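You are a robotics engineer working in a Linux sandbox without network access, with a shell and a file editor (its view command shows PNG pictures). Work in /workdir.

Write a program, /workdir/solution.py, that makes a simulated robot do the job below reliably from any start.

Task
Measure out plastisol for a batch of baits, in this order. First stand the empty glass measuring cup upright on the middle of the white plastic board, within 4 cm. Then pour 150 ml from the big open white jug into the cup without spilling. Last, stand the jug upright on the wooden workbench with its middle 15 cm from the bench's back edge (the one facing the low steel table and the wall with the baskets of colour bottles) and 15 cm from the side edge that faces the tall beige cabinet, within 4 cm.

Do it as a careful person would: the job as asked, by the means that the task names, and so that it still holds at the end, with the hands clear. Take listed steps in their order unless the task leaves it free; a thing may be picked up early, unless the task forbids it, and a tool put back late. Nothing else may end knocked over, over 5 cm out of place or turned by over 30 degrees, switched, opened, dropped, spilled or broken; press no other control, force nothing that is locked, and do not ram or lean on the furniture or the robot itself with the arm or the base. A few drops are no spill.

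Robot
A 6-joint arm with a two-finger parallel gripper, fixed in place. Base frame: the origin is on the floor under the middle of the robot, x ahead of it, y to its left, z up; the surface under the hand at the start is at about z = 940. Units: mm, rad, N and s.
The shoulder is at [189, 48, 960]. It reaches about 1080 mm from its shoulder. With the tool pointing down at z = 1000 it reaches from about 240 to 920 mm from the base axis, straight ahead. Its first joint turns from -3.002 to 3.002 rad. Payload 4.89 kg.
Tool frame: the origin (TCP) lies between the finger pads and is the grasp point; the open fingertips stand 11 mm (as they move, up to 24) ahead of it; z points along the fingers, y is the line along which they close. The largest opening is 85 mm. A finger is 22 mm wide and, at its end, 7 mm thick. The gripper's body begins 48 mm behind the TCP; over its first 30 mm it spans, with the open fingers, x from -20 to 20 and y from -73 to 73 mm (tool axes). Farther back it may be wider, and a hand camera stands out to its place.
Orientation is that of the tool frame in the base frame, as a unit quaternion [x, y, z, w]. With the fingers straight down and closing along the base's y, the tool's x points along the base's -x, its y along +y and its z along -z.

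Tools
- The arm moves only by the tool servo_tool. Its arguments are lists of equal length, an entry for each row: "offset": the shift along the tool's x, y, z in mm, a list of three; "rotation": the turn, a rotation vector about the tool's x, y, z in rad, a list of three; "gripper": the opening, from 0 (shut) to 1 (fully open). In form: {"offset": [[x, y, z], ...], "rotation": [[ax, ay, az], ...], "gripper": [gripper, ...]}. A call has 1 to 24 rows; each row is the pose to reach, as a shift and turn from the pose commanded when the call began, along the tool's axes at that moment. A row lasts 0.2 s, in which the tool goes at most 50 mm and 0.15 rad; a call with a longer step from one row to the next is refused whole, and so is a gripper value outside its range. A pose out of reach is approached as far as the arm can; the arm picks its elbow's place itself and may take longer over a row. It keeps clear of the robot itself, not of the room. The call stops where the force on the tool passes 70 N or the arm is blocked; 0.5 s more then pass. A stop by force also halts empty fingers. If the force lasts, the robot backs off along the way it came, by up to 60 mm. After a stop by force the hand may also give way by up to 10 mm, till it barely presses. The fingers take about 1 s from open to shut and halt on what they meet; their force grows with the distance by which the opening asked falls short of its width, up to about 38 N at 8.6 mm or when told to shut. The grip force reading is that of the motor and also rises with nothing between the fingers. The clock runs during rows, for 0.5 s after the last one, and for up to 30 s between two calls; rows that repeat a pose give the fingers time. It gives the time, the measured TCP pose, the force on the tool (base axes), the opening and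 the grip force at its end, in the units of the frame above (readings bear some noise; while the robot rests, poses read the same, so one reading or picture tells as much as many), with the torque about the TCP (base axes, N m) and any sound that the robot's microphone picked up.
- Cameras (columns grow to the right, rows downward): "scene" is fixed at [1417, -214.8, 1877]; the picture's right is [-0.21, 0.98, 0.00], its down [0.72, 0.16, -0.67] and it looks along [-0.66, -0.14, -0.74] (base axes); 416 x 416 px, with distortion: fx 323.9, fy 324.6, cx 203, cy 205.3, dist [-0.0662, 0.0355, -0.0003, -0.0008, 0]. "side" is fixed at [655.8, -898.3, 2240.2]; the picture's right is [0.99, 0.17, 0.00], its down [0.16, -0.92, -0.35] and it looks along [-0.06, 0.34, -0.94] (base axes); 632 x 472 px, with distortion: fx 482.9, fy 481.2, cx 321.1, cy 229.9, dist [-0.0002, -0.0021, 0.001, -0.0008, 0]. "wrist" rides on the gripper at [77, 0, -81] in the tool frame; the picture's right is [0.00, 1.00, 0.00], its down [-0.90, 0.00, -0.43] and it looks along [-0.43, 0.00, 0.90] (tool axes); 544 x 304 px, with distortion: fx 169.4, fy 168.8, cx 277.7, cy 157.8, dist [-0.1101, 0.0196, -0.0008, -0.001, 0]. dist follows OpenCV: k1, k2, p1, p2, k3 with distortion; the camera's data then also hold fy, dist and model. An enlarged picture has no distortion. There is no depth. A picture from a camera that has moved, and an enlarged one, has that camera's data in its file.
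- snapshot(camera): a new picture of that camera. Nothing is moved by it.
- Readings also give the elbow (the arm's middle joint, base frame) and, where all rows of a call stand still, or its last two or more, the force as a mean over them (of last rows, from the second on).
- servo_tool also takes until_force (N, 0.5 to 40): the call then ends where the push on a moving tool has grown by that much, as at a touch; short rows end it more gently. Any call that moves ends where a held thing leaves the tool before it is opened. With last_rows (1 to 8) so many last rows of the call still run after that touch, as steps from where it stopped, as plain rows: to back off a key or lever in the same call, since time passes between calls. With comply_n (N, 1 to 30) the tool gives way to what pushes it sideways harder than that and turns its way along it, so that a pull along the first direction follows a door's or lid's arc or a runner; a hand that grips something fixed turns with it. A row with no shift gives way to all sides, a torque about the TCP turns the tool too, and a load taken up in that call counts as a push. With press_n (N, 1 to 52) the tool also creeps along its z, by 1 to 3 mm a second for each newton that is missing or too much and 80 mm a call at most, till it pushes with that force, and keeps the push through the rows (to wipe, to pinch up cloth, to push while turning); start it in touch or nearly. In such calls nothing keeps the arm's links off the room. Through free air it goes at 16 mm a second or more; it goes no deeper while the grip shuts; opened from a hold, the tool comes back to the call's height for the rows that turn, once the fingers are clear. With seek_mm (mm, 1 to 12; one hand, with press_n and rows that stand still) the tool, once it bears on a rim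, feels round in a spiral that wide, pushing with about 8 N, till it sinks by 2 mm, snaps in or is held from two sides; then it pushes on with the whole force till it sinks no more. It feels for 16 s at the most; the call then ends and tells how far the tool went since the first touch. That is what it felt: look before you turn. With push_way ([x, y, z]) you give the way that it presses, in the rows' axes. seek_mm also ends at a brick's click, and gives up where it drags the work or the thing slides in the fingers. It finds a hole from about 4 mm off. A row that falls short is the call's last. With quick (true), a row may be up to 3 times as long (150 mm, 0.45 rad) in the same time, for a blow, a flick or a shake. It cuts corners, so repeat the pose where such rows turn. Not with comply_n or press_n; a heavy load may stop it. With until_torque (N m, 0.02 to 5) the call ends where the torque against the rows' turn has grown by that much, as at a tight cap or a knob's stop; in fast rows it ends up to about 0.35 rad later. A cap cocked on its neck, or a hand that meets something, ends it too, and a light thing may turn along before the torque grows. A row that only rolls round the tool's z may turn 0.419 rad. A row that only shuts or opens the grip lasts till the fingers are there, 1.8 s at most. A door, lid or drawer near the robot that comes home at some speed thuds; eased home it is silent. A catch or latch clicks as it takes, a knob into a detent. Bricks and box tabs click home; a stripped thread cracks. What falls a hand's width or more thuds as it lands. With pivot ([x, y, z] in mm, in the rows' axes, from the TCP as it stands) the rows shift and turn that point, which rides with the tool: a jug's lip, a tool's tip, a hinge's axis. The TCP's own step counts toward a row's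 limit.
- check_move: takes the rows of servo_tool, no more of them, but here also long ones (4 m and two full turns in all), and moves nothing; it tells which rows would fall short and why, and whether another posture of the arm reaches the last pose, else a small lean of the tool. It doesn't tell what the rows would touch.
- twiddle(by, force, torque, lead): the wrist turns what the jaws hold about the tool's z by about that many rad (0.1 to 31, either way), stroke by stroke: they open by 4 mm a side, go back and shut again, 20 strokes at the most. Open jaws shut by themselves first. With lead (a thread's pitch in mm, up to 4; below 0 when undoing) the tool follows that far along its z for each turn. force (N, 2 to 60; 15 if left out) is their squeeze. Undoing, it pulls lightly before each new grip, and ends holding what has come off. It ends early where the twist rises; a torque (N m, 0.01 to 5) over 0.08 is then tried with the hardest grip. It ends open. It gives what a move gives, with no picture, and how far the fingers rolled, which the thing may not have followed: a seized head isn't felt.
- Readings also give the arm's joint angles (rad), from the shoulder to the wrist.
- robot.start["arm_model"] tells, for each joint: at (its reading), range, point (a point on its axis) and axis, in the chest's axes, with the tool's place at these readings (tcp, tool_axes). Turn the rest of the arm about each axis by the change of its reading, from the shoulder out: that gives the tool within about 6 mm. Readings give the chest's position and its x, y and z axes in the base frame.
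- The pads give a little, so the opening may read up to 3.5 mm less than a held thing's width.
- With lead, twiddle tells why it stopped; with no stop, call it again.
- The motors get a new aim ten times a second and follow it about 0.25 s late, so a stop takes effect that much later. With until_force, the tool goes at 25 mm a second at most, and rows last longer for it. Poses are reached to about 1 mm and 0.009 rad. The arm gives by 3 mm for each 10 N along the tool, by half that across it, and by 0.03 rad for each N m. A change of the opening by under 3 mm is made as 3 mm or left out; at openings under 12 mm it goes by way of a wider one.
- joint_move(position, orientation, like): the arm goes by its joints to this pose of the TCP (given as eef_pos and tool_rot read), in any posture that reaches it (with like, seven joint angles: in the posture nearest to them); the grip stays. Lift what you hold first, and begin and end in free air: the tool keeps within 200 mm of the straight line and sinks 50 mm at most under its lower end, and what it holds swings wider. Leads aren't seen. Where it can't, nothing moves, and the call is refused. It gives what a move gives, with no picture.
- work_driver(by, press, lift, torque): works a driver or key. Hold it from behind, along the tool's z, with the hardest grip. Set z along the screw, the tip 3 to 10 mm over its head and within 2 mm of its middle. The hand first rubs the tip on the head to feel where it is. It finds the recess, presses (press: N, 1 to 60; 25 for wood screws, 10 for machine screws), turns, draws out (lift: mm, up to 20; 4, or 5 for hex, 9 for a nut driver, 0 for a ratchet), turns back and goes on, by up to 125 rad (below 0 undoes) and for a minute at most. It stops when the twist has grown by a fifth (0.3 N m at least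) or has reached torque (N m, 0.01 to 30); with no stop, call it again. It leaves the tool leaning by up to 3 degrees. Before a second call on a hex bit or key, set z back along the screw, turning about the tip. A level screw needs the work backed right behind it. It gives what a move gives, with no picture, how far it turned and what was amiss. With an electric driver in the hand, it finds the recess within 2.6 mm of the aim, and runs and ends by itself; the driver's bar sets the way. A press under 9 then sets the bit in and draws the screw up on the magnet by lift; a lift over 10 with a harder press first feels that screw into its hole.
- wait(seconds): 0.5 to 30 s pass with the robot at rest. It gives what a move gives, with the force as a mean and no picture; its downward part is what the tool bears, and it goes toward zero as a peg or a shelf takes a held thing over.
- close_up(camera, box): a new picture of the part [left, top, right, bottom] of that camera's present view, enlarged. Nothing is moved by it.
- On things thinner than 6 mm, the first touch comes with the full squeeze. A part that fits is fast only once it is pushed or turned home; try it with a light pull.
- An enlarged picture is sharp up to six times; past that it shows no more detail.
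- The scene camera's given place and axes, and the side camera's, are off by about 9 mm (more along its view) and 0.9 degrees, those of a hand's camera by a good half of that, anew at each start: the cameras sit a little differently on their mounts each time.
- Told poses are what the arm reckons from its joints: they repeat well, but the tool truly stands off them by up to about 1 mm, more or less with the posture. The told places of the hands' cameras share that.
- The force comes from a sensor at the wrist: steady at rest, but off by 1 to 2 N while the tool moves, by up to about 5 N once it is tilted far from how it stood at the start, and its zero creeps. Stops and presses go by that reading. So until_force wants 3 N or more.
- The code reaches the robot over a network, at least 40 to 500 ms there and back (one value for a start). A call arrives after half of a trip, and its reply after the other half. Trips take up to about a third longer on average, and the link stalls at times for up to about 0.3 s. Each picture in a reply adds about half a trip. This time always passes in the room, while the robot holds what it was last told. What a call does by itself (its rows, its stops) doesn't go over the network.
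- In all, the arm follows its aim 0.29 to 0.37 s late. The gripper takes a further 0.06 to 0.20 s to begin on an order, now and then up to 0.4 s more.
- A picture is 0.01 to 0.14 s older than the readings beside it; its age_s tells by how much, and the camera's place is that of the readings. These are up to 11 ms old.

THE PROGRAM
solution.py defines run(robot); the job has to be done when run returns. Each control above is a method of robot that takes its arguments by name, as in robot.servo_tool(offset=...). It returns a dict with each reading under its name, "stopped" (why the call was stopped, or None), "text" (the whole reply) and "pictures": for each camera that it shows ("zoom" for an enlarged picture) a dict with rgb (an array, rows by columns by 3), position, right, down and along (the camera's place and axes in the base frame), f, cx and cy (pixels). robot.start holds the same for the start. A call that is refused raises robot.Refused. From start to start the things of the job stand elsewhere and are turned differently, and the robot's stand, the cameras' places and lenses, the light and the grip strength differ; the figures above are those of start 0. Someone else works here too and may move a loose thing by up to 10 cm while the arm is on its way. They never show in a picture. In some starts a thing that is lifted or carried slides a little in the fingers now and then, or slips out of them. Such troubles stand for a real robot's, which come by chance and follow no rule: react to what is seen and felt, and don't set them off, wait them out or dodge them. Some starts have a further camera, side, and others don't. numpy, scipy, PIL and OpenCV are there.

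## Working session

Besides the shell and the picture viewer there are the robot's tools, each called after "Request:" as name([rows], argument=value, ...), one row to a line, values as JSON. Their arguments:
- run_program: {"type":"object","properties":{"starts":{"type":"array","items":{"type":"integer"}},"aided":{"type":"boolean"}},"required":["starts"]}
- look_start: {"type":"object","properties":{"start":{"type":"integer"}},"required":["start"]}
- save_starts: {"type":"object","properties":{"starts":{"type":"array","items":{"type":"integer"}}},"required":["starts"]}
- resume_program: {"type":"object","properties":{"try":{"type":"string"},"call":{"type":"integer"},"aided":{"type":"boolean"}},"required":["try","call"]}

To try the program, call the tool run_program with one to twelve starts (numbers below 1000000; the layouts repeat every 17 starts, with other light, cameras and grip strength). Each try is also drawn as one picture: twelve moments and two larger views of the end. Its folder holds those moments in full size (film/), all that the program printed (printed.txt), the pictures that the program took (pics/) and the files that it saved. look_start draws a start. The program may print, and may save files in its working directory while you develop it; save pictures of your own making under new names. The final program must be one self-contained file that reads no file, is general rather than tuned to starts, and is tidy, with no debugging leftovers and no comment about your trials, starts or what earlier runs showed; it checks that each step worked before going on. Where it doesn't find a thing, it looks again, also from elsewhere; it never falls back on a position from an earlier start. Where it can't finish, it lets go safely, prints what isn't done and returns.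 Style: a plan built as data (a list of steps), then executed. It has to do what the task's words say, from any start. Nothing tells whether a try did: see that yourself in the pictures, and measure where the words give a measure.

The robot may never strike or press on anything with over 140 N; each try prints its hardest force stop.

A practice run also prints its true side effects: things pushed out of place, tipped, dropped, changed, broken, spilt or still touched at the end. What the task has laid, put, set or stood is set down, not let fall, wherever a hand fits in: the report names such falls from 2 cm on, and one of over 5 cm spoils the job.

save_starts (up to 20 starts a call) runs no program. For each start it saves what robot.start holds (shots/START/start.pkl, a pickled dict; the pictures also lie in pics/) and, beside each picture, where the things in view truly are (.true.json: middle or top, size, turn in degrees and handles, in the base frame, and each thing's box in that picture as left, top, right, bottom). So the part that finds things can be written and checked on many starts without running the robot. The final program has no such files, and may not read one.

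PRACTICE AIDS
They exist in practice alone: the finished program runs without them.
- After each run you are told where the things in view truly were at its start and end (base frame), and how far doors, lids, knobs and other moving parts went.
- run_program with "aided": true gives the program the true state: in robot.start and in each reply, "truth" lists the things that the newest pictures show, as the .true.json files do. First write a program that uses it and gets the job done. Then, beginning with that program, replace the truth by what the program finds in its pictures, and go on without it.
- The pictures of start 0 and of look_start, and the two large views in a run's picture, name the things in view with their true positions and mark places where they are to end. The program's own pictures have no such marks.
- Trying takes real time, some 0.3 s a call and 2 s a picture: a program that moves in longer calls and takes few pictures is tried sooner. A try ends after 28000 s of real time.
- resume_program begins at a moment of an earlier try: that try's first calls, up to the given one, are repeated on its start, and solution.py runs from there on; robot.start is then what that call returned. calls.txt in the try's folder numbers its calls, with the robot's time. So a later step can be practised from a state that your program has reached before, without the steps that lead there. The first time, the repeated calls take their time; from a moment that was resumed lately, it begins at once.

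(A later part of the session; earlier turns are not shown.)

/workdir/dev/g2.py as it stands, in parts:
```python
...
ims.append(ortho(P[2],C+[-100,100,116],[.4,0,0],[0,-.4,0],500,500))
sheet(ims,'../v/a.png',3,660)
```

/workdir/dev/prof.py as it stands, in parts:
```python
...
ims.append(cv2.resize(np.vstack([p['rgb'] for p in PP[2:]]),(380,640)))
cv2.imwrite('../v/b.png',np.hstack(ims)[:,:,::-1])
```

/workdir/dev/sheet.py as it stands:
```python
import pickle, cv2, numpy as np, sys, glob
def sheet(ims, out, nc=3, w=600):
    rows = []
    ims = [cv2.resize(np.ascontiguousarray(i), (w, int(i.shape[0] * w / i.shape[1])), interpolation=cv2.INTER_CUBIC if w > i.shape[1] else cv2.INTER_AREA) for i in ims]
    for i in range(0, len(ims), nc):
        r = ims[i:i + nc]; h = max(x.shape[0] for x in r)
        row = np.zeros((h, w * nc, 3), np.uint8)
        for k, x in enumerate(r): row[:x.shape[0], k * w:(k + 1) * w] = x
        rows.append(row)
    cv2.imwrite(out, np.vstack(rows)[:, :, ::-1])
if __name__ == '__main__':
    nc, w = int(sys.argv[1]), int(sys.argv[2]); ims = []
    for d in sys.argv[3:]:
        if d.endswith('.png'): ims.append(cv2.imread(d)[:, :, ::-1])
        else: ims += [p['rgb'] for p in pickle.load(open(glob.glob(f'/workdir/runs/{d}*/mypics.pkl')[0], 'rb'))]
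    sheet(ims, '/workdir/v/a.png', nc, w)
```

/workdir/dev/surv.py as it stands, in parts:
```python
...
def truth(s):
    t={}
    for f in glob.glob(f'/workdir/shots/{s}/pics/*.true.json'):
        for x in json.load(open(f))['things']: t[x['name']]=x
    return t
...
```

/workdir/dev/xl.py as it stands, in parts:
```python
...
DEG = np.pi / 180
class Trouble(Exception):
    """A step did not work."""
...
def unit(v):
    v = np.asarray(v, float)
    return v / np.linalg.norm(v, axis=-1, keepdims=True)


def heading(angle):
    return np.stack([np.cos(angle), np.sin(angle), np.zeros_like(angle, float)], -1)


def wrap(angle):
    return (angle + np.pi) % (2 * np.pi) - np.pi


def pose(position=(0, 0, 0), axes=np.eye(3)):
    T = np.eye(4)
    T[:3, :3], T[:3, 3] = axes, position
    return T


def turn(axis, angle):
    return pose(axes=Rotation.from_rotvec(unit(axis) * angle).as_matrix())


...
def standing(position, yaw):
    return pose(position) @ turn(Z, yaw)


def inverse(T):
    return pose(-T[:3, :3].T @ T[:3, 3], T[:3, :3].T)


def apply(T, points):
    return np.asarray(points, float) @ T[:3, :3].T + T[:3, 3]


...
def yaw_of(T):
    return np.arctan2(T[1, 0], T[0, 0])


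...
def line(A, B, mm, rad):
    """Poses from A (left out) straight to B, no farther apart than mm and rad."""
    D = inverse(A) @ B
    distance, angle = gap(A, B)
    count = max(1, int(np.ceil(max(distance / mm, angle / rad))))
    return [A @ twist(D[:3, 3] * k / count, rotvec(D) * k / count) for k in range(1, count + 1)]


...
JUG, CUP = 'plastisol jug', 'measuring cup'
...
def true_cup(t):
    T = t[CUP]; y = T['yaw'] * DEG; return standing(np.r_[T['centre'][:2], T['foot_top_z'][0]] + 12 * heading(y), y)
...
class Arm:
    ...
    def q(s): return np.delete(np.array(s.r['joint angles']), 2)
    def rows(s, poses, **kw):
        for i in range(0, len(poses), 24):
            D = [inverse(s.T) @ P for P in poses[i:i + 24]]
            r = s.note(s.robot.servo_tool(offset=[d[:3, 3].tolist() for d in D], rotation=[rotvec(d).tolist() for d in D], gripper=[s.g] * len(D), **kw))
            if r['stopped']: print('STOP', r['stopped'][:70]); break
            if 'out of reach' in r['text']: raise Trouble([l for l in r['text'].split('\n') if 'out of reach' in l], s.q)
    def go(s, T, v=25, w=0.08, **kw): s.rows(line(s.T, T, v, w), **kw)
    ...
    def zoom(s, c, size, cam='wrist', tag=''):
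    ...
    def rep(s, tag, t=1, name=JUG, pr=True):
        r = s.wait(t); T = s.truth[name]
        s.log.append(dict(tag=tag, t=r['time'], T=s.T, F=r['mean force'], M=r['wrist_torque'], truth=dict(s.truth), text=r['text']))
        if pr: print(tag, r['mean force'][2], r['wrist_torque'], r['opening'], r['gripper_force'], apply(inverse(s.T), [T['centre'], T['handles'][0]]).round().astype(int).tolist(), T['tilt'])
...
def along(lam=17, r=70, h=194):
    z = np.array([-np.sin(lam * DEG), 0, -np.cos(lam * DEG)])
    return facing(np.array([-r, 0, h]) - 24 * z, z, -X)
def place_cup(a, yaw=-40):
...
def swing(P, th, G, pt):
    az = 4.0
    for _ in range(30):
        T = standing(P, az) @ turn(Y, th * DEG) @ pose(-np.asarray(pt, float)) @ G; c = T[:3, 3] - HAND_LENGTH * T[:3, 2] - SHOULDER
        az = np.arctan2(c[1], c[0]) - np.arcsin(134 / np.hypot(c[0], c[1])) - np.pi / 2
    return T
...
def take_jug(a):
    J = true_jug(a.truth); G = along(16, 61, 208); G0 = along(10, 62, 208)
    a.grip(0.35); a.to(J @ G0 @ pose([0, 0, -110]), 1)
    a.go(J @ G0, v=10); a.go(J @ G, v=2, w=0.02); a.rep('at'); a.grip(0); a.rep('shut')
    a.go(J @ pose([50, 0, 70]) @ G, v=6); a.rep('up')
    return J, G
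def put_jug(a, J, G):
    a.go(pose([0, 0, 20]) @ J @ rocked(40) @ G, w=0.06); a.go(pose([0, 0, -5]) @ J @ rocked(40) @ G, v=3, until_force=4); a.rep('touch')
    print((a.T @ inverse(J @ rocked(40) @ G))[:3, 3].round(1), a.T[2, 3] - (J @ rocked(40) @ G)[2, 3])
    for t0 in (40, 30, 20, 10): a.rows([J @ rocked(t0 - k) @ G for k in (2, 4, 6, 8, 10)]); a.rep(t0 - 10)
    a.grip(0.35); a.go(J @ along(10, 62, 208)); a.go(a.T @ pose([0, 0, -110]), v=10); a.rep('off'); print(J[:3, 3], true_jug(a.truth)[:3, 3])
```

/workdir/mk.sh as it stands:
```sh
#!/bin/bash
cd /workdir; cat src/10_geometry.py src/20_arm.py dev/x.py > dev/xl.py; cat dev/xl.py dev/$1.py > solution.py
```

View /workdir/v/a.png

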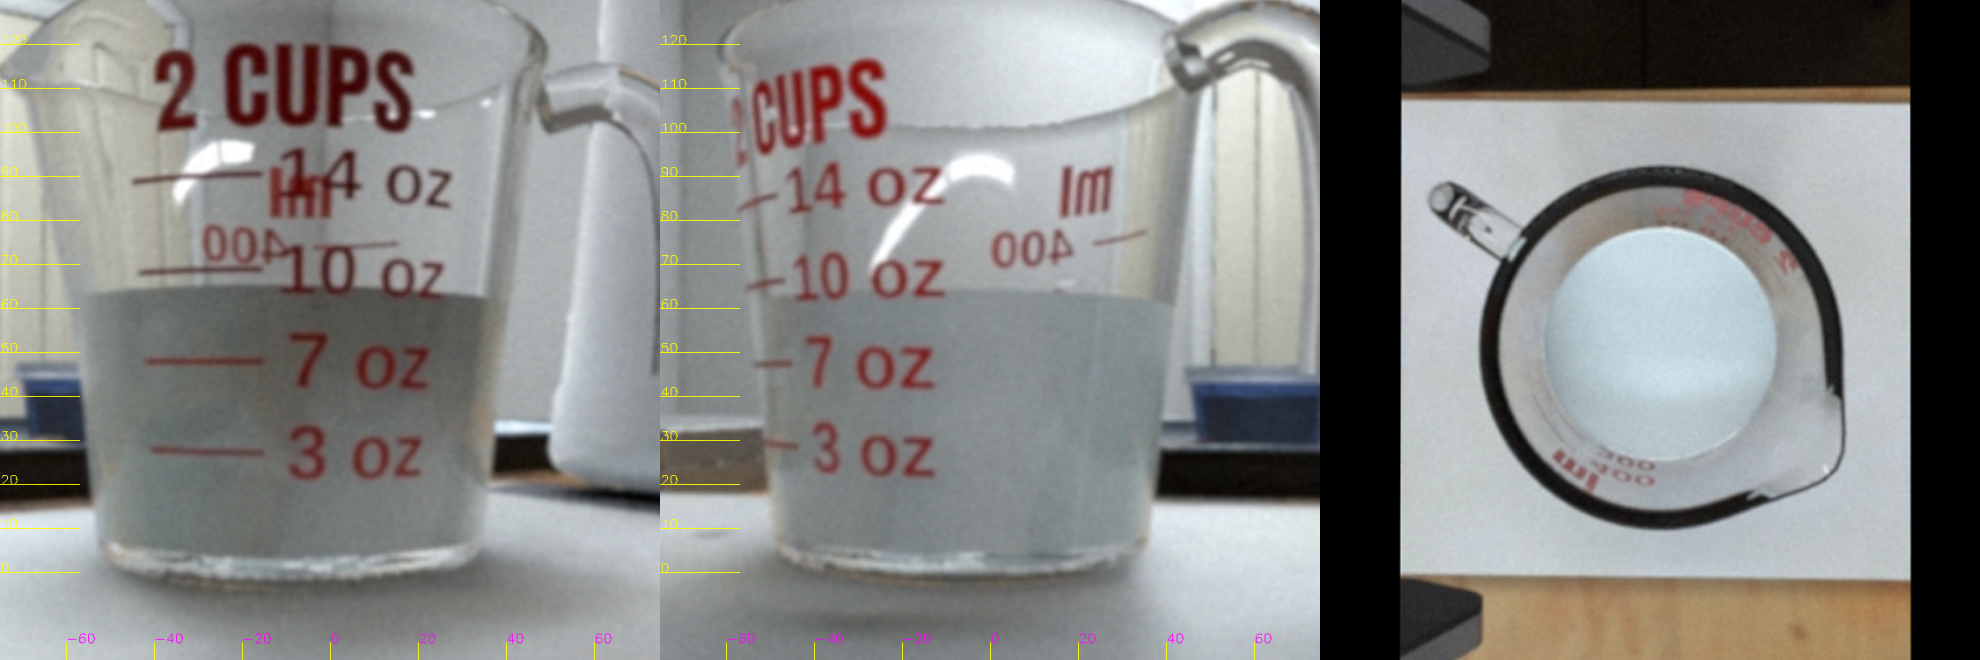

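```bash
cd /workdir; cat >> dev/x.py <<'E'
def in_hand(a):
    c, h = apply(inverse(a.T), [a.truth[JUG]['centre'], a.truth[JUG]['handles'][0]])
    lam = np.arctan2(h[0] - c[0], c[2] - h[2]) - np.arctan2(56, 82)
    return round(lam / DEG), round(h[0] - (24 - h[2]) * np.tan(lam - 16 * DEG)), round(h[2])
E
cat > dev/e17.py <<'E'
def main(a):
    place_cup(a); print('cup', (true_cup(a.truth)[:3, 3] - a.truth['white board']['top']).round())
    a.rep = lambda tag, t=1, rep=a.rep, **k: rep(tag, t, pr=False)
    J, G = take_jug(a); print('grip', a.r['gripper_force'], 'W', round(a.log[0]['F'][2] - a.log[-1]['F'][2], 1))
    b = a.truth['workbench top']['top']; P = [b[0] - 290, b[1] + 240, 1290]; tr = []
    def carry(poses):
        for i in range(0, len(poses), 8):
            a.rows(poses[i:i + 8]); s = in_hand(a)
            if not tr or max(abs(s[1] - tr[-1][-2]), abs(s[2] - tr[-1][-1])) > 1: tr.append((round(a.r['time']), a.truth[JUG]['tilt'], *s))
            if a.r['opening'] < 5: print(tr); raise Trouble('lost')
    try:
        carry(line(a.T, swing(P, 10, G, G[:3, 3]), 25, 0.06) if wrap(yaw_of(J) - 190 * DEG) > -1 else [T for T in line(a.T, swing(P, 10, G, G[:3, 3]) @ turn(Z, -2), 25, .06) + line(swing(P, 10, G, G[:3, 3]) @ turn(Z, -2), swing(P, 10, G, G[:3, 3]), 25, .06)])
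        carry([swing(P, u, G, G[:3, 3]) for u in range(13, 93, 3)])
        AZ = 205 * DEG; C = true_cup(a.truth)[:3, 3] + 116 * Z
        def lip(th): return standing(C - 10 * heading(AZ) + (42 + max(0, 100 - th) * 3.6 + max(0, th - 110) * 1.7) * Z, AZ) @ turn(Y, th * DEG) @ pose([-18, 0, -288]) @ G
        carry(line(a.T, pose([0, 0, 60]) @ lip(92), 15, .04)); carry(line(a.T, lip(97), 15, .04)); th = 97
        def pic(tag): a.zoom(C - 70 * Z, 100, 'scene', tag)
        def hold(n):
            for k in range(n): a.rep('p%.1f' % th, 0.5)
            return np.polyfit([l['t'] for l in a.log[-n:]], [l['F'][2] for l in a.log[-n:]], 1)[0]
        pic('empty')
        for phase in (0, 1):
            while th < 122:
                th += 1; a.go(lip(th))
                if hold(5) > 0.025 and hold(4) > 0.012: break
            print('onset', th, a.truth[JUG]['tilt'], in_hand(a)); hold(14); pic(len(a.log))
            if phase == 0:
                th += 1.5; a.go(lip(th)); hold(20); pic(len(a.log))
                th += 2; a.go(lip(th)); hold(4)
            th -= 5; a.go(lip(th), w=0.1); hold(4); pic(len(a.log))
        carry(line(a.T, pose([0, 0, 60]) @ lip(92), 15, .04)); carry(line(a.T, swing(P, 91, G, G[:3, 3]), 15, .04)); carry([swing(P, u, G, G[:3, 3]) for u in range(88, 39, -3)])
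        put_jug(a, standing([b[0] - 340, b[1] + 230, 940], 190 * DEG), G); pic('end')
    finally: print(tr)
E
./mk.sh e17; cd dev; python - <<'E'
from xl import *
from surv import truth
for s in range(20):
    p=pickle.load(open(f'../shots/{s}/start.pkl','rb'))['pictures']; B=truth(s)['white board']['top']; o=[]
    for c in ('scene','side'):
        if c in p: d=np.array(p[c]['position'])-B; o.append((round(np.arctan2(d[1],d[0])/DEG),round(np.arcsin(unit(d)[2])/DEG),round(np.linalg.norm(d)/p[c]['f']/6,2)))
    print(s,o,end='; ')
E
```

```text
0 [(12, 51, np.float64(0.61)), (-93, 68, np.float64(0.48))]; 1 [(-141, 46, np.float64(0.66)), (-175, 79, np.float64(0.62))]; 2 [(-144, 36, np.float64(0.59)), (158, 77, np.float64(0.46))]; 3 [(-172, 53, np.float64(0.72)), (88, 79, np.float64(0.48))]; 4 [(-97, 40, np.float64(0.71)), (173, 70, np.float64(0.46))]; 5 [(-147, 39, np.float64(0.6)), (-176, 75, np.float64(0.62))]; 6 [(-117, 50, np.float64(0.7)), (174, 77, np.float64(0.59))]; 7 [(-23, 52, np.float64(0.57)), (-49, 84, np.float64(0.64))]; 8 [(-148, 46, np.float64(0.64)), (175, 72, np.float64(0.56))]; 9 [(-46, 37, np.float64(0.67)), (171, 71, np.float64(0.41))]; 10 [(-131, 45, np.float64(0.71)), (173, 71, np.float64(0.59))]; 11 [(-47, 48, np.float64(0.67)), (-162, 77, np.float64(0.51))]; 12 [(-84, 43, np.float64(0.67)), (180, 74, np.float64(0.55))]; 13 [(-139, 45, np.float64(0.68)), (161, 78, np.float64(0.48))]; 14 [(-3, 65, np.float64(0.68)), (176, 78, np.float64(0.56))]; 15 [(-85, 46, np.float64(0.66)), (167, 75, np.float64(0.55))]; 16 [(-119, 34, np.float64(0.59)), (-171, 75, np.float64(0.53))]; 17 [(-83, 53, np.float64(0.66)), (-84, 82, np.float64(0.55))]; 18 [(-135, 43, np.float64(0.59)), (-173, 75, np.float64(0.58))]; 19 [(41, 45, np.float64(0.56)), (-178, 74, np.float64(0.64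))]; 
```

Request:
run_program(starts=[0,1,2,4,5,11], aided=true)

```text
start 0: the program ran to its end; ended at 336 s after 228 calls; force stops 0; side effects: none; picture: runs/030_start0/film.png
truly, at the start (base frame, mm): measuring cup middle [270.0, -500.0, 998.0], turned 0.0 degrees; white board top [680.0, -372.0, 950.0], turned 0.0 degrees; plastisol jug middle [261.0, -314.0, 1084.0], turned 4.0 degrees; workbench top top [670.0, -630.0, 940.0], turned 0.0 degrees
truly, at the end (base frame, mm): measuring cup middle [663.0, -362.0, 1009.0], turned -33.0 degrees; white board top [680.0, -372.0, 950.0], turned 0.0 degrees; plastisol jug middle [328.0, -400.0, 1084.0], turned -170.0 degrees; workbench top top [670.0, -630.0, 940.0], turned 0.0 degrees; lime stonefly middle [510.0, -645.0, 948.0]
STOP stopped in row 8: the force on the tool changed by as much as was aske
cup [-7.  3.  1.]
grip 38.0 W 5.2
onset 105 104 (17, 1, 6)
onset 110.5 110 (17, 1, 6)
STOP stopped in row 9: the force on the tool changed by as much as was aske
[-4.3 -3.9 -0.9] -0.3635447372839735
[ 330. -400.  940.] [ 326.03038449 -400.34729636  940.        ]
[(48, 23, -6, 2, 7), (301, 67, 17, 1, 5)]

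start 1: the program ran to its end; ended at 297 s after 242 calls; force stops 0; side effects: none; picture: runs/030_start1/film.png
truly, at the start (base frame, mm): measuring cup middle [320.0, -500.0, 998.0], turned 0.0 degrees; white board top [730.0, -372.0, 950.0], turned 0.0 degrees; plastisol jug middle [400.0, -326.0, 1084.0], turned -15.0 degrees; workbench top top [720.0, -630.0, 940.0], turned 0.0 degrees
truly, at the end (base frame, mm): measuring cup middle [713.0, -362.0, 1009.0], turned -34.0 degrees; white board top [730.0, -372.0, 950.0], turned 0.0 degrees; plastisol jug middle [381.0, -399.0, 1084.0], turned -171.0 degrees; workbench top top [720.0, -630.0, 940.0], turned 0.0 degrees; lime stonefly middle [560.0, -645.0, 948.0]
STOP stopped in row 8: the force on the tool changed by as much as was aske
cup [-7.  3.  1.]
grip 28.0 W 6.3
onset 106 106 (16, 1, 6)
onset 112.5 112 (16, 1, 6)
STOP stopped in row 9: the force on the tool changed by as much as was aske
[-0.9  0.9  0.3] -0.26354473728406447
[ 380. -400.  940.] [ 379.02462332 -399.31286893  940.        ]
[(42, 25, -8, 3, 7), (57, 57, 16, 1, 6)]

start 2: the program ran to its end; ended at 438 s after 305 calls; force stops 0; side effects: none; picture: runs/030_start2/film.png
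truly, at the start (base frame, mm): measuring cup middle [370.0, -500.0, 998.0], turned 0.0 degrees; white board top [780.0, -372.0, 950.0], turned 0.0 degrees; plastisol jug middle [387.0, -324.0, 1084.0], turned 7.0 degrees; workbench top top [770.0, -630.0, 940.0], turned 0.0 degrees
truly, at the end (base frame, mm): measuring cup middle [763.0, -362.0, 1009.0], turned -34.0 degrees; white board top [780.0, -372.0, 950.0], turned 0.0 degrees; plastisol jug middle [431.0, -399.0, 1084.0], turned -170.0 degrees; workbench top top [770.0, -630.0, 940.0], turned 0.0 degrees; lime stonefly middle [610.0, -645.0, 948.0]
STOP stopped in row 8: the force on the tool changed by as much as was aske
cup [-7.  3.  1.]
grip 23.2 W 5.5
onset 112 112 (17, 2, 6)
onset 122.5 122 (16, 1, 6)
STOP stopped in row 9: the force on the tool changed by as much as was aske
[ 6.9 -4.9 -4.7] -1.2635447372840645
[ 430. -400.  940.] [ 429.03038449 -399.34729636  940.        ]
[(50, 25, -8, 2, 7), (397, 91, 16, 2, 5), (402, 91, 17, 1, 7)]

start 4: the program ran to its end; ended at 354 s after 310 calls; force stops 0; side effects: none; picture: runs/030_start4/film.png
truly, at the start (base frame, mm): measuring cup middle [370.0, -500.0, 998.0], turned 0.0 degrees; white board top [780.0, -372.0, 950.0], turned 0.0 degrees; plastisol jug middle [364.0, -325.0, 1084.0], turned -77.0 degrees; workbench top top [770.0, -630.0, 940.0], turned 0.0 degrees
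truly, at the end (base frame, mm): measuring cup middle [442.0, -536.0, 998.0], turned 18.0 degrees; white board top [780.0, -372.0, 950.0], turned 0.0 degrees; plastisol jug middle [432.0, -399.0, 1084.0], turned -170.0 degrees; workbench top top [770.0, -630.0, 940.0], turned 0.0 degrees; lime stonefly middle [610.0, -645.0, 948.0]
STOP stopped in row 5: the held thing left the tool; the commanded pose is 
STOP stopped in row 10: the arm was blocked (forearm on something outside);
cup [-328. -162.  -10.]
grip 26.7 W 4.9
onset 113 113 (16, 1, 7)
onset 122.5 122 (16, 2, 6)
STOP stopped in row 9: the force on the tool changed by as much as was aske
[ 2.7 -2.1 -2.4] -1.2635447372840645
[ 430. -400.  940.] [ 430.03038449 -399.34729636  940.        ]
[(44, 25, -6, 3, 7), (319, 92, 16, 1, 7)]

start 5: the program ran to its end; ended at 61 s after 29 calls; force stops 0; side effects: jug tipped; spilled 169 ml or g; something was spilt; picture: runs/030_start5/film.png
truly, at the start (base frame, mm): measuring cup middle [320.0, -550.0, 998.0], turned 0.0 degrees; white board top [730.0, -422.0, 950.0], turned 0.0 degrees; plastisol jug middle [349.0, -374.0, 1084.0], turned -93.0 degrees; workbench top top [720.0, -680.0, 940.0], turned 0.0 degrees
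truly, at the end (base frame, mm): measuring cup middle [712.0, -409.0, 1009.0], turned -33.0 degrees; white board top [730.0, -422.0, 950.0], turned 0.0 degrees; plastisol jug middle [620.0, -424.0, 1139.0], turned 99.0 degrees; workbench top top [720.0, -680.0, 940.0], turned 0.0 degrees; plastic board middle [730.0, -422.0, 945.0], turned 0.0 degrees; lime stonefly middle [560.0, -695.0, 948.0]; olive grub middle [658.0, -693.0, 949.0], turned 3.0 degrees
STOP stopped in row 8: the force on the tool changed by as much as was aske
cup [-7.  4.  1.]
grip 22.4 W 4.8
STOP stopped in row 8: the held thing left the tool; the commanded pose is 
[(45, 27, -7, 2, 7), (49, 26, 0, -1, 10), (61, 85, 22, -81, -24)]
[(45, 27, -7, 2, 7), (49, 26, 0, -1, 10), (61, 85, 22, -81, -24)]
TROUBLE Trouble('lost')

start 11: the program ran to its end; ended at 446 s after 300 calls; force stops 0; side effects: none; picture: runs/030_start11/film.png
truly, at the start (base frame, mm): measuring cup middle [320.0, -500.0, 998.0], turned 0.0 degrees; white board top [730.0, -372.0, 950.0], turned 0.0 degrees; plastisol jug middle [381.0, -339.0, 1084.0], turned -82.0 degrees; workbench top top [720.0, -630.0, 940.0], turned 0.0 degrees; brown stonefly middle [392.0, -700.0, 947.0], turned 170.0 degrees; black stonefly middle [351.0, -745.0, 947.0], turned 55.0 degrees; brown stonefly middle [434.0, -708.0, 947.0], turned 150.0 degrees
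truly, at the end (base frame, mm): measuring cup middle [713.0, -362.0, 1009.0], turned -34.0 degrees; white board top [730.0, -372.0, 950.0], turned 0.0 degrees; plastisol jug middle [345.0, -406.0, 1084.0], turned -170.0 degrees; workbench top top [720.0, -630.0, 940.0], turned 0.0 degrees; lime stonefly middle [560.0, -645.0, 948.0]; brown stonefly middle [392.0, -700.0, 947.0], turned 170.0 degrees
STOP stopped in row 7: the force on the tool changed by as much as was aske
cup [-7.  3.  1.]
grip 20.9 W 6.1
onset 113 105 (23, -9, 11)
onset 122.5 115 (24, -9, 12)
STOP stopped in row 3: the force on the tool changed by as much as was aske
[-6.4  6.4 22.7] 18.736455262715936
[ 380. -400.  940.] [ 343.03038449 -406.34729636  940.        ]
[(47, 27, -8, 3, 7), (50, 27, -5, 0, 10), (68, 89, 19, -2, 11), (73, 92, 21, -5, 11), (399, 93, 23, -8, 11), (406, 80, 27, -14, 11), (409, 76, 30, -19, 11)]
```

```bash
cd /workdir; ls runs/030_start5/film runs/030_start4/film; tail -8 runs/030_start5/calls.txt; head -16 runs/030_start4/calls.txt; python dev/sheet.py 3 640 $(ls runs/030_start5/film/*.png | tail -3)
```

```text
runs/030_start4/film:
00_0s.png
01_24s.png
02_42s.png
03_66s.png
04_86s.png
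05_109s.png
06_128s.png
07_158s.png
08_198s.png
09_246s.png
10_289s.png
11_354s.png

runs/030_start5/film:
00_0s.png
01_6s.png
02_13s.png
03_20s.png
04_26s.png
05_31s.png
06_37s.png
07_42s.png
08_49s.png
09_55s.png
10_61s.png
11_61s.png
22 44.7 s servo_tool
23 47.2 s servo_tool
24 49.2 s servo_tool
25 51.9 s servo_tool
26 54.5 s servo_tool
27 57.0 s servo_tool
28 58.4 s servo_tool
29 61.3 s servo_tool
1 1.6 s servo_tool
2 3.4 s joint_move
3 4.7 s servo_tool
4 6.5 s servo_tool
5 7.7 s servo_tool
6 8.5 s servo_tool
7 10.2 s servo_tool
8 11.8 s servo_tool
9 13.6 s servo_tool
10 16.1 s servo_tool
11 18.7 s servo_tool
12 21.0 s servo_tool
13 22.6 s servo_tool
14 23.8 s servo_tool
15 25.0 s servo_tool
16 26.2 s joint_move
```

View /workdir/v/a.png

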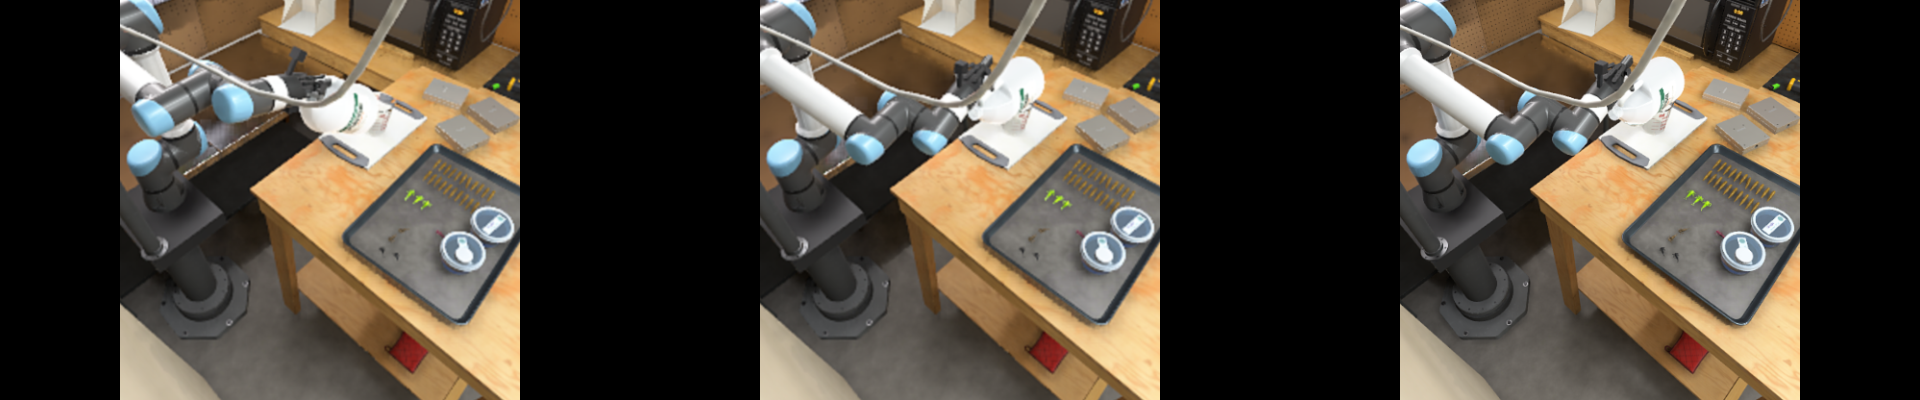

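```bash
cd /workdir; cat > dev/e18.py <<'E'
def main(a):
    G = along(16, 61, 208); AZ = 205 * DEG; C = np.array([722, -416, 1067.])
    def lip(th): return standing(C - 10 * heading(AZ) + (42 + max(0, 100 - th) * 3.6 + max(0, th - 110) * 1.7) * Z, AZ) @ turn(Y, th * DEG) @ pose([-18, 0, -288]) @ G
    T0 = a.T; last = None
    for k, (T, v, n) in enumerate([(pose([0, 0, 60]) @ lip(92), 5, 6), (T0, 5, 12), (pose([0, 0, 60]) @ lip(92), 15, 8), (T0, 15, 8)]):
        P = line(a.T, T, v, .04)
        for i in range(0, len(P), n):
            a.rows(P[i:i + n]); s = in_hand(a)
            if s != last: print(k, i, a.r['time'], s, a.r['opening'], a.r['gripper_force'], a.q[3:])
            last = s
            if a.r['opening'] < 5: print(a.r['text']); return
E
./mk.sh e18
```

```text
(no output)
```

Request:
resume_program(try="030_start5", call=28, aided=true)

```text
start 5: the program ran to its end; ended at 117 s after 24 calls; force stops 0; side effects: jug tipped; spilled 48 ml or g; jug was dropped, not set down; something was spilt; picture: runs/031_start5/film.png
truly, at the start (base frame, mm): measuring cup middle [320.0, -550.0, 998.0], turned 0.0 degrees; white board top [730.0, -422.0, 950.0], turned 0.0 degrees; plastisol jug middle [349.0, -374.0, 1084.0], turned -93.0 degrees; workbench top top [720.0, -680.0, 940.0], turned 0.0 degrees
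truly, at the end (base frame, mm): measuring cup middle [715.0, -409.0, 1009.0], turned -40.0 degrees; white board top [730.0, -422.0, 950.0], turned 0.0 degrees; plastisol jug middle [459.0, -500.0, 1019.0], turned 87.0 degrees; workbench top top [720.0, -680.0, 940.0], turned 0.0 degrees; lime stonefly middle [560.0, -695.0, 948.0]
0 0 60.5 (6, -166, -155) 16.5 0.0 [ 1.892 -0.307  1.466]
0 6 62.5 (5, -148, -185) 16.5 0.0 [ 1.799 -0.305  1.384]
0 12 64.5 (6, -129, -217) 16.5 0.0 [ 1.693 -0.314  1.304]
0 18 66.6 (5, -110, -250) 16.5 0.2 [ 1.641 -0.323  1.25 ]
0 24 68.6 (5, -93, -280) 16.5 0.1 [ 1.534 -0.33   1.173]
0 30 70.7 (5, -74, -310) 16.5 0.1 [ 1.487 -0.335  1.134]
0 36 72.7 (5, -57, -340) 16.5 0.0 [ 1.417 -0.344  1.082]
0 42 74.8 (5, -39, -372) 16.5 0.0 [ 1.391 -0.354  1.07 ]
0 48 76.8 (5, -21, -399) 16.5 0.1 [ 1.349 -0.351  1.047]
0 54 78.8 (5, -5, -428) 16.5 0.1 [ 1.319 -0.358  1.042]
0 60 80.9 (5, 11, -454) 16.5 0.2 [ 1.274 -0.363  1.021]
0 66 82.8 (5, 23, -476) 16.5 0.1 [ 1.264 -0.361  1.038]
1 0 86.1 (5, -8, -423) 16.5 0.1 [ 1.344 -0.358  1.061]
1 12 89.3 (5, -42, -365) 16.5 0.1 [ 1.41  -0.346  1.086]
1 24 92.6 (5, -78, -306) 16.5 0.1 [ 1.492 -0.337  1.14 ]
1 36 95.8 (5, -113, -243) 16.5 0.0 [ 1.628 -0.316  1.246]
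1 48 99.1 (6, -150, -179) 16.5 0.0 [ 1.815 -0.307  1.403]
1 60 102.1 (6, -183, -124) 16.5 0.0 [ 2.03  -0.304  1.581]
2 0 104.5 (6, -112, -248) 16.5 0.0 [ 1.632 -0.325  1.244]
2 8 107.0 (5, -40, -367) 16.5 0.0 [ 1.408 -0.347  1.08 ]
2 16 109.4 (5, 24, -476) 16.5 0.1 [ 1.239 -0.363  1.018]
3 0 111.8 (5, -41, -367) 16.5 0.0 [ 1.398 -0.346  1.079]
3 8 114.3 (5, -110, -247) 16.5 0.0 [ 1.614 -0.323  1.236]
3 16 116.7 (6, -183, -122) 16.5 0.1 [ 2.    -0.302  1.557]
```

```bash
cd /workdir; sed -i 's/    T0 = a.T; last = None/    T0 = a.T; last = None; a.g = 0/' dev/e18.py; ./mk.sh e18
```

```text
(no output)
```

Request:
resume_program(try="030_start5", call=28, aided=true)

```text
start 5: the program ran to its end; ended at 118 s after 24 calls; force stops 0; side effects: jug tipped; jug is still touched; picture: runs/032_start5/film.png
truly, at the start (base frame, mm): measuring cup middle [320.0, -550.0, 998.0], turned 0.0 degrees; white board top [730.0, -422.0, 950.0], turned 0.0 degrees; plastisol jug middle [349.0, -374.0, 1084.0], turned -93.0 degrees; workbench top top [720.0, -680.0, 940.0], turned 0.0 degrees
truly, at the end (base frame, mm): measuring cup middle [713.0, -411.0, 1009.0], turned -34.0 degrees; plastisol jug middle [517.0, -439.0, 1215.0], turned -180.0 degrees; workbench top top [720.0, -680.0, 940.0], turned 0.0 degrees; lime stonefly middle [560.0, -695.0, 948.0]
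0 0 60.6 (19, -2, 11) 16.8 22.8 [ 1.901 -0.305  1.471]
0 6 62.6 (18, -2, 10) 16.8 22.7 [ 1.794 -0.312  1.382]
0 12 64.7 (19, -2, 10) 16.8 22.6 [ 1.691 -0.314  1.304]
0 24 68.7 (19, -2, 11) 16.8 22.4 [ 1.566 -0.325  1.189]
0 36 72.8 (19, -1, 10) 16.8 22.7 [ 1.412 -0.344  1.077]
0 42 74.8 (19, -2, 11) 16.8 22.7 [ 1.388 -0.347  1.068]
0 48 76.9 (19, -2, 10) 16.8 22.4 [ 1.367 -0.353  1.063]
0 60 81.0 (19, -1, 10) 16.8 22.2 [ 1.286 -0.361  1.037]
0 66 83.0 (19, -2, 10) 16.8 23.1 [ 1.257 -0.367  1.026]
1 0 86.3 (19, -1, 10) 16.8 23.1 [ 1.316 -0.361  1.033]
1 12 89.7 (19, -2, 11) 16.8 23.2 [ 1.422 -0.353  1.091]
1 24 92.9 (19, -2, 10) 16.8 23.2 [ 1.497 -0.339  1.134]
1 36 96.2 (19, -1, 10) 16.8 23.0 [ 1.623 -0.325  1.237]
1 48 99.5 (19, -2, 10) 16.8 22.7 [ 1.82  -0.305  1.408]
1 60 102.5 (23, -7, 12) 16.8 22.9 [ 2.018 -0.304  1.581]
2 0 105.0 (22, -8, 11) 16.8 22.7 [ 1.634 -0.316  1.246]
2 8 108.2 (23, -7, 11) 16.8 23.0 [ 1.379 -0.354  1.065]
3 0 113.3 (23, -8, 11) 16.8 22.9 [ 1.401 -0.346  1.086]
3 8 115.9 (26, -12, 12) 16.8 22.8 [ 1.618 -0.323  1.229]
3 16 118.3 (26, -13, 12) 16.8 22.6 [ 1.997 -0.302  1.559]
```

```bash
cd /workdir/dev; cat plot.py; cat > an30.py <<'E'
from lib import *; from sheet import sheet; from plot import plot
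ims=[]; pl=[]
for s in (0,1,2,11,4):
    L=pickle.load(open(f'../runs/030_start{s}/log.pkl','rb')); P=pickle.load(open(f'../runs/030_start{s}/mypics.pkl','rb'))
    if s!=4: ims+=[p['rgb'] for p in P]
    seg=[]; 
    for l in L:
        if str(l['tag']).startswith('p'):
            if not seg or seg[-1][0]!=l['tag']: seg.append((l['tag'],[]))
            seg[-1][1].append((l['t'],l['F'][2]))
    im=np.full((330,1800,3),255,np.uint8); k0=next(i for i,g in enumerate(seg) if len(g[1])>15)-2; t0=seg[k0][1][0][0]; f0=seg[k0][1][0][1]
    for y in np.arange(-.5,3,.5): cv2.line(im,(0,int(270-100*y)),(1800,int(270-100*y)),(220,220,220))
    for tag,g in seg[k0:]:
        g=np.array(g); xy=np.c_[(g[:,0]-t0)*12+5,270-100*(g[:,1]-f0)].astype(int)
        for p in xy: cv2.circle(im,tuple(map(int,p)),2,(200,0,0),-1)
        cv2.putText(im,tag[1:],(int(xy[0,0]),15),0,.45,(0,0,0))
    pl.append(im); print(s,np.median(np.diff([l['t'] for l in L])), np.std([np.diff(np.array(g)[:5,1]) for t,g in seg[:k0]])/1.414)
sheet(ims,'../v/a.png',6,300); sheet(pl,'../v/b.png',1,1500)
E
python an30.py
```

```text
import numpy as np, cv2
COL=[(0,0,220),(0,160,0),(220,0,0),(0,140,200),(160,0,160),(120,120,0),(0,0,0),(120,120,120),(0,200,200),(200,120,255),(255,160,60),(60,60,140)]
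def plot(series, w=700, h=300, title='', line=True):
    im=np.full((h,w,3),255,np.uint8)
    X=np.concatenate([np.asarray(s[0],float) for s in series]); Y=np.concatenate([np.asarray(s[1],float) for s in series])
    x0,x1,y0,y1=np.nanmin(X),np.nanmax(X),np.nanmin(Y),np.nanmax(Y)+1e-9
    fx=lambda x:int(45+(x-x0)/(x1-x0)*(w-55)); fy=lambda y:int(h-20-(y-y0)/(y1-y0)*(h-30))
    def ticks(a,b):
        s=10**np.floor(np.log10((b-a)/4)); s*= 5 if (b-a)/s>25 else 2 if (b-a)/s>12 else 1
        return np.arange(np.ceil(a/s)*s,b,s)
    for t in ticks(x0,x1): cv2.line(im,(fx(t),0),(fx(t),h-20),(225,)*3); cv2.putText(im,'%g'%round(t,4),(fx(t)-10,h-5),0,.38,(0,0,0))
    for t in ticks(y0,y1): cv2.line(im,(45,fy(t)),(w,fy(t)),(225,)*3); cv2.putText(im,'%g'%round(t,4),(2,fy(t)+4),0,.38,(0,0,0))
    for i,s in enumerate(series):
        P=[(fx(x),fy(y)) for x,y in zip(s[0],s[1]) if np.isfinite(x) and np.isfinite(y)]
        if line: cv2.polylines(im,[np.array(P,np.int32)],False,COL[i%12],1,cv2.LINE_AA)
        for p in P: cv2.circle(im,p,2,COL[i%12],-1)
    cv2.putText(im,title,(55,14),0,.45,(0,0,0)); return im
0 1.3000000000000114 0.014575292677174619
1 1.0999999999999943 0.025085252652128097
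2 1.3000000000000114 0.025209557487018634
11 1.3999999999999773 0.019514360634517936
4 1.0999999999999943 0.019631071249678077
```

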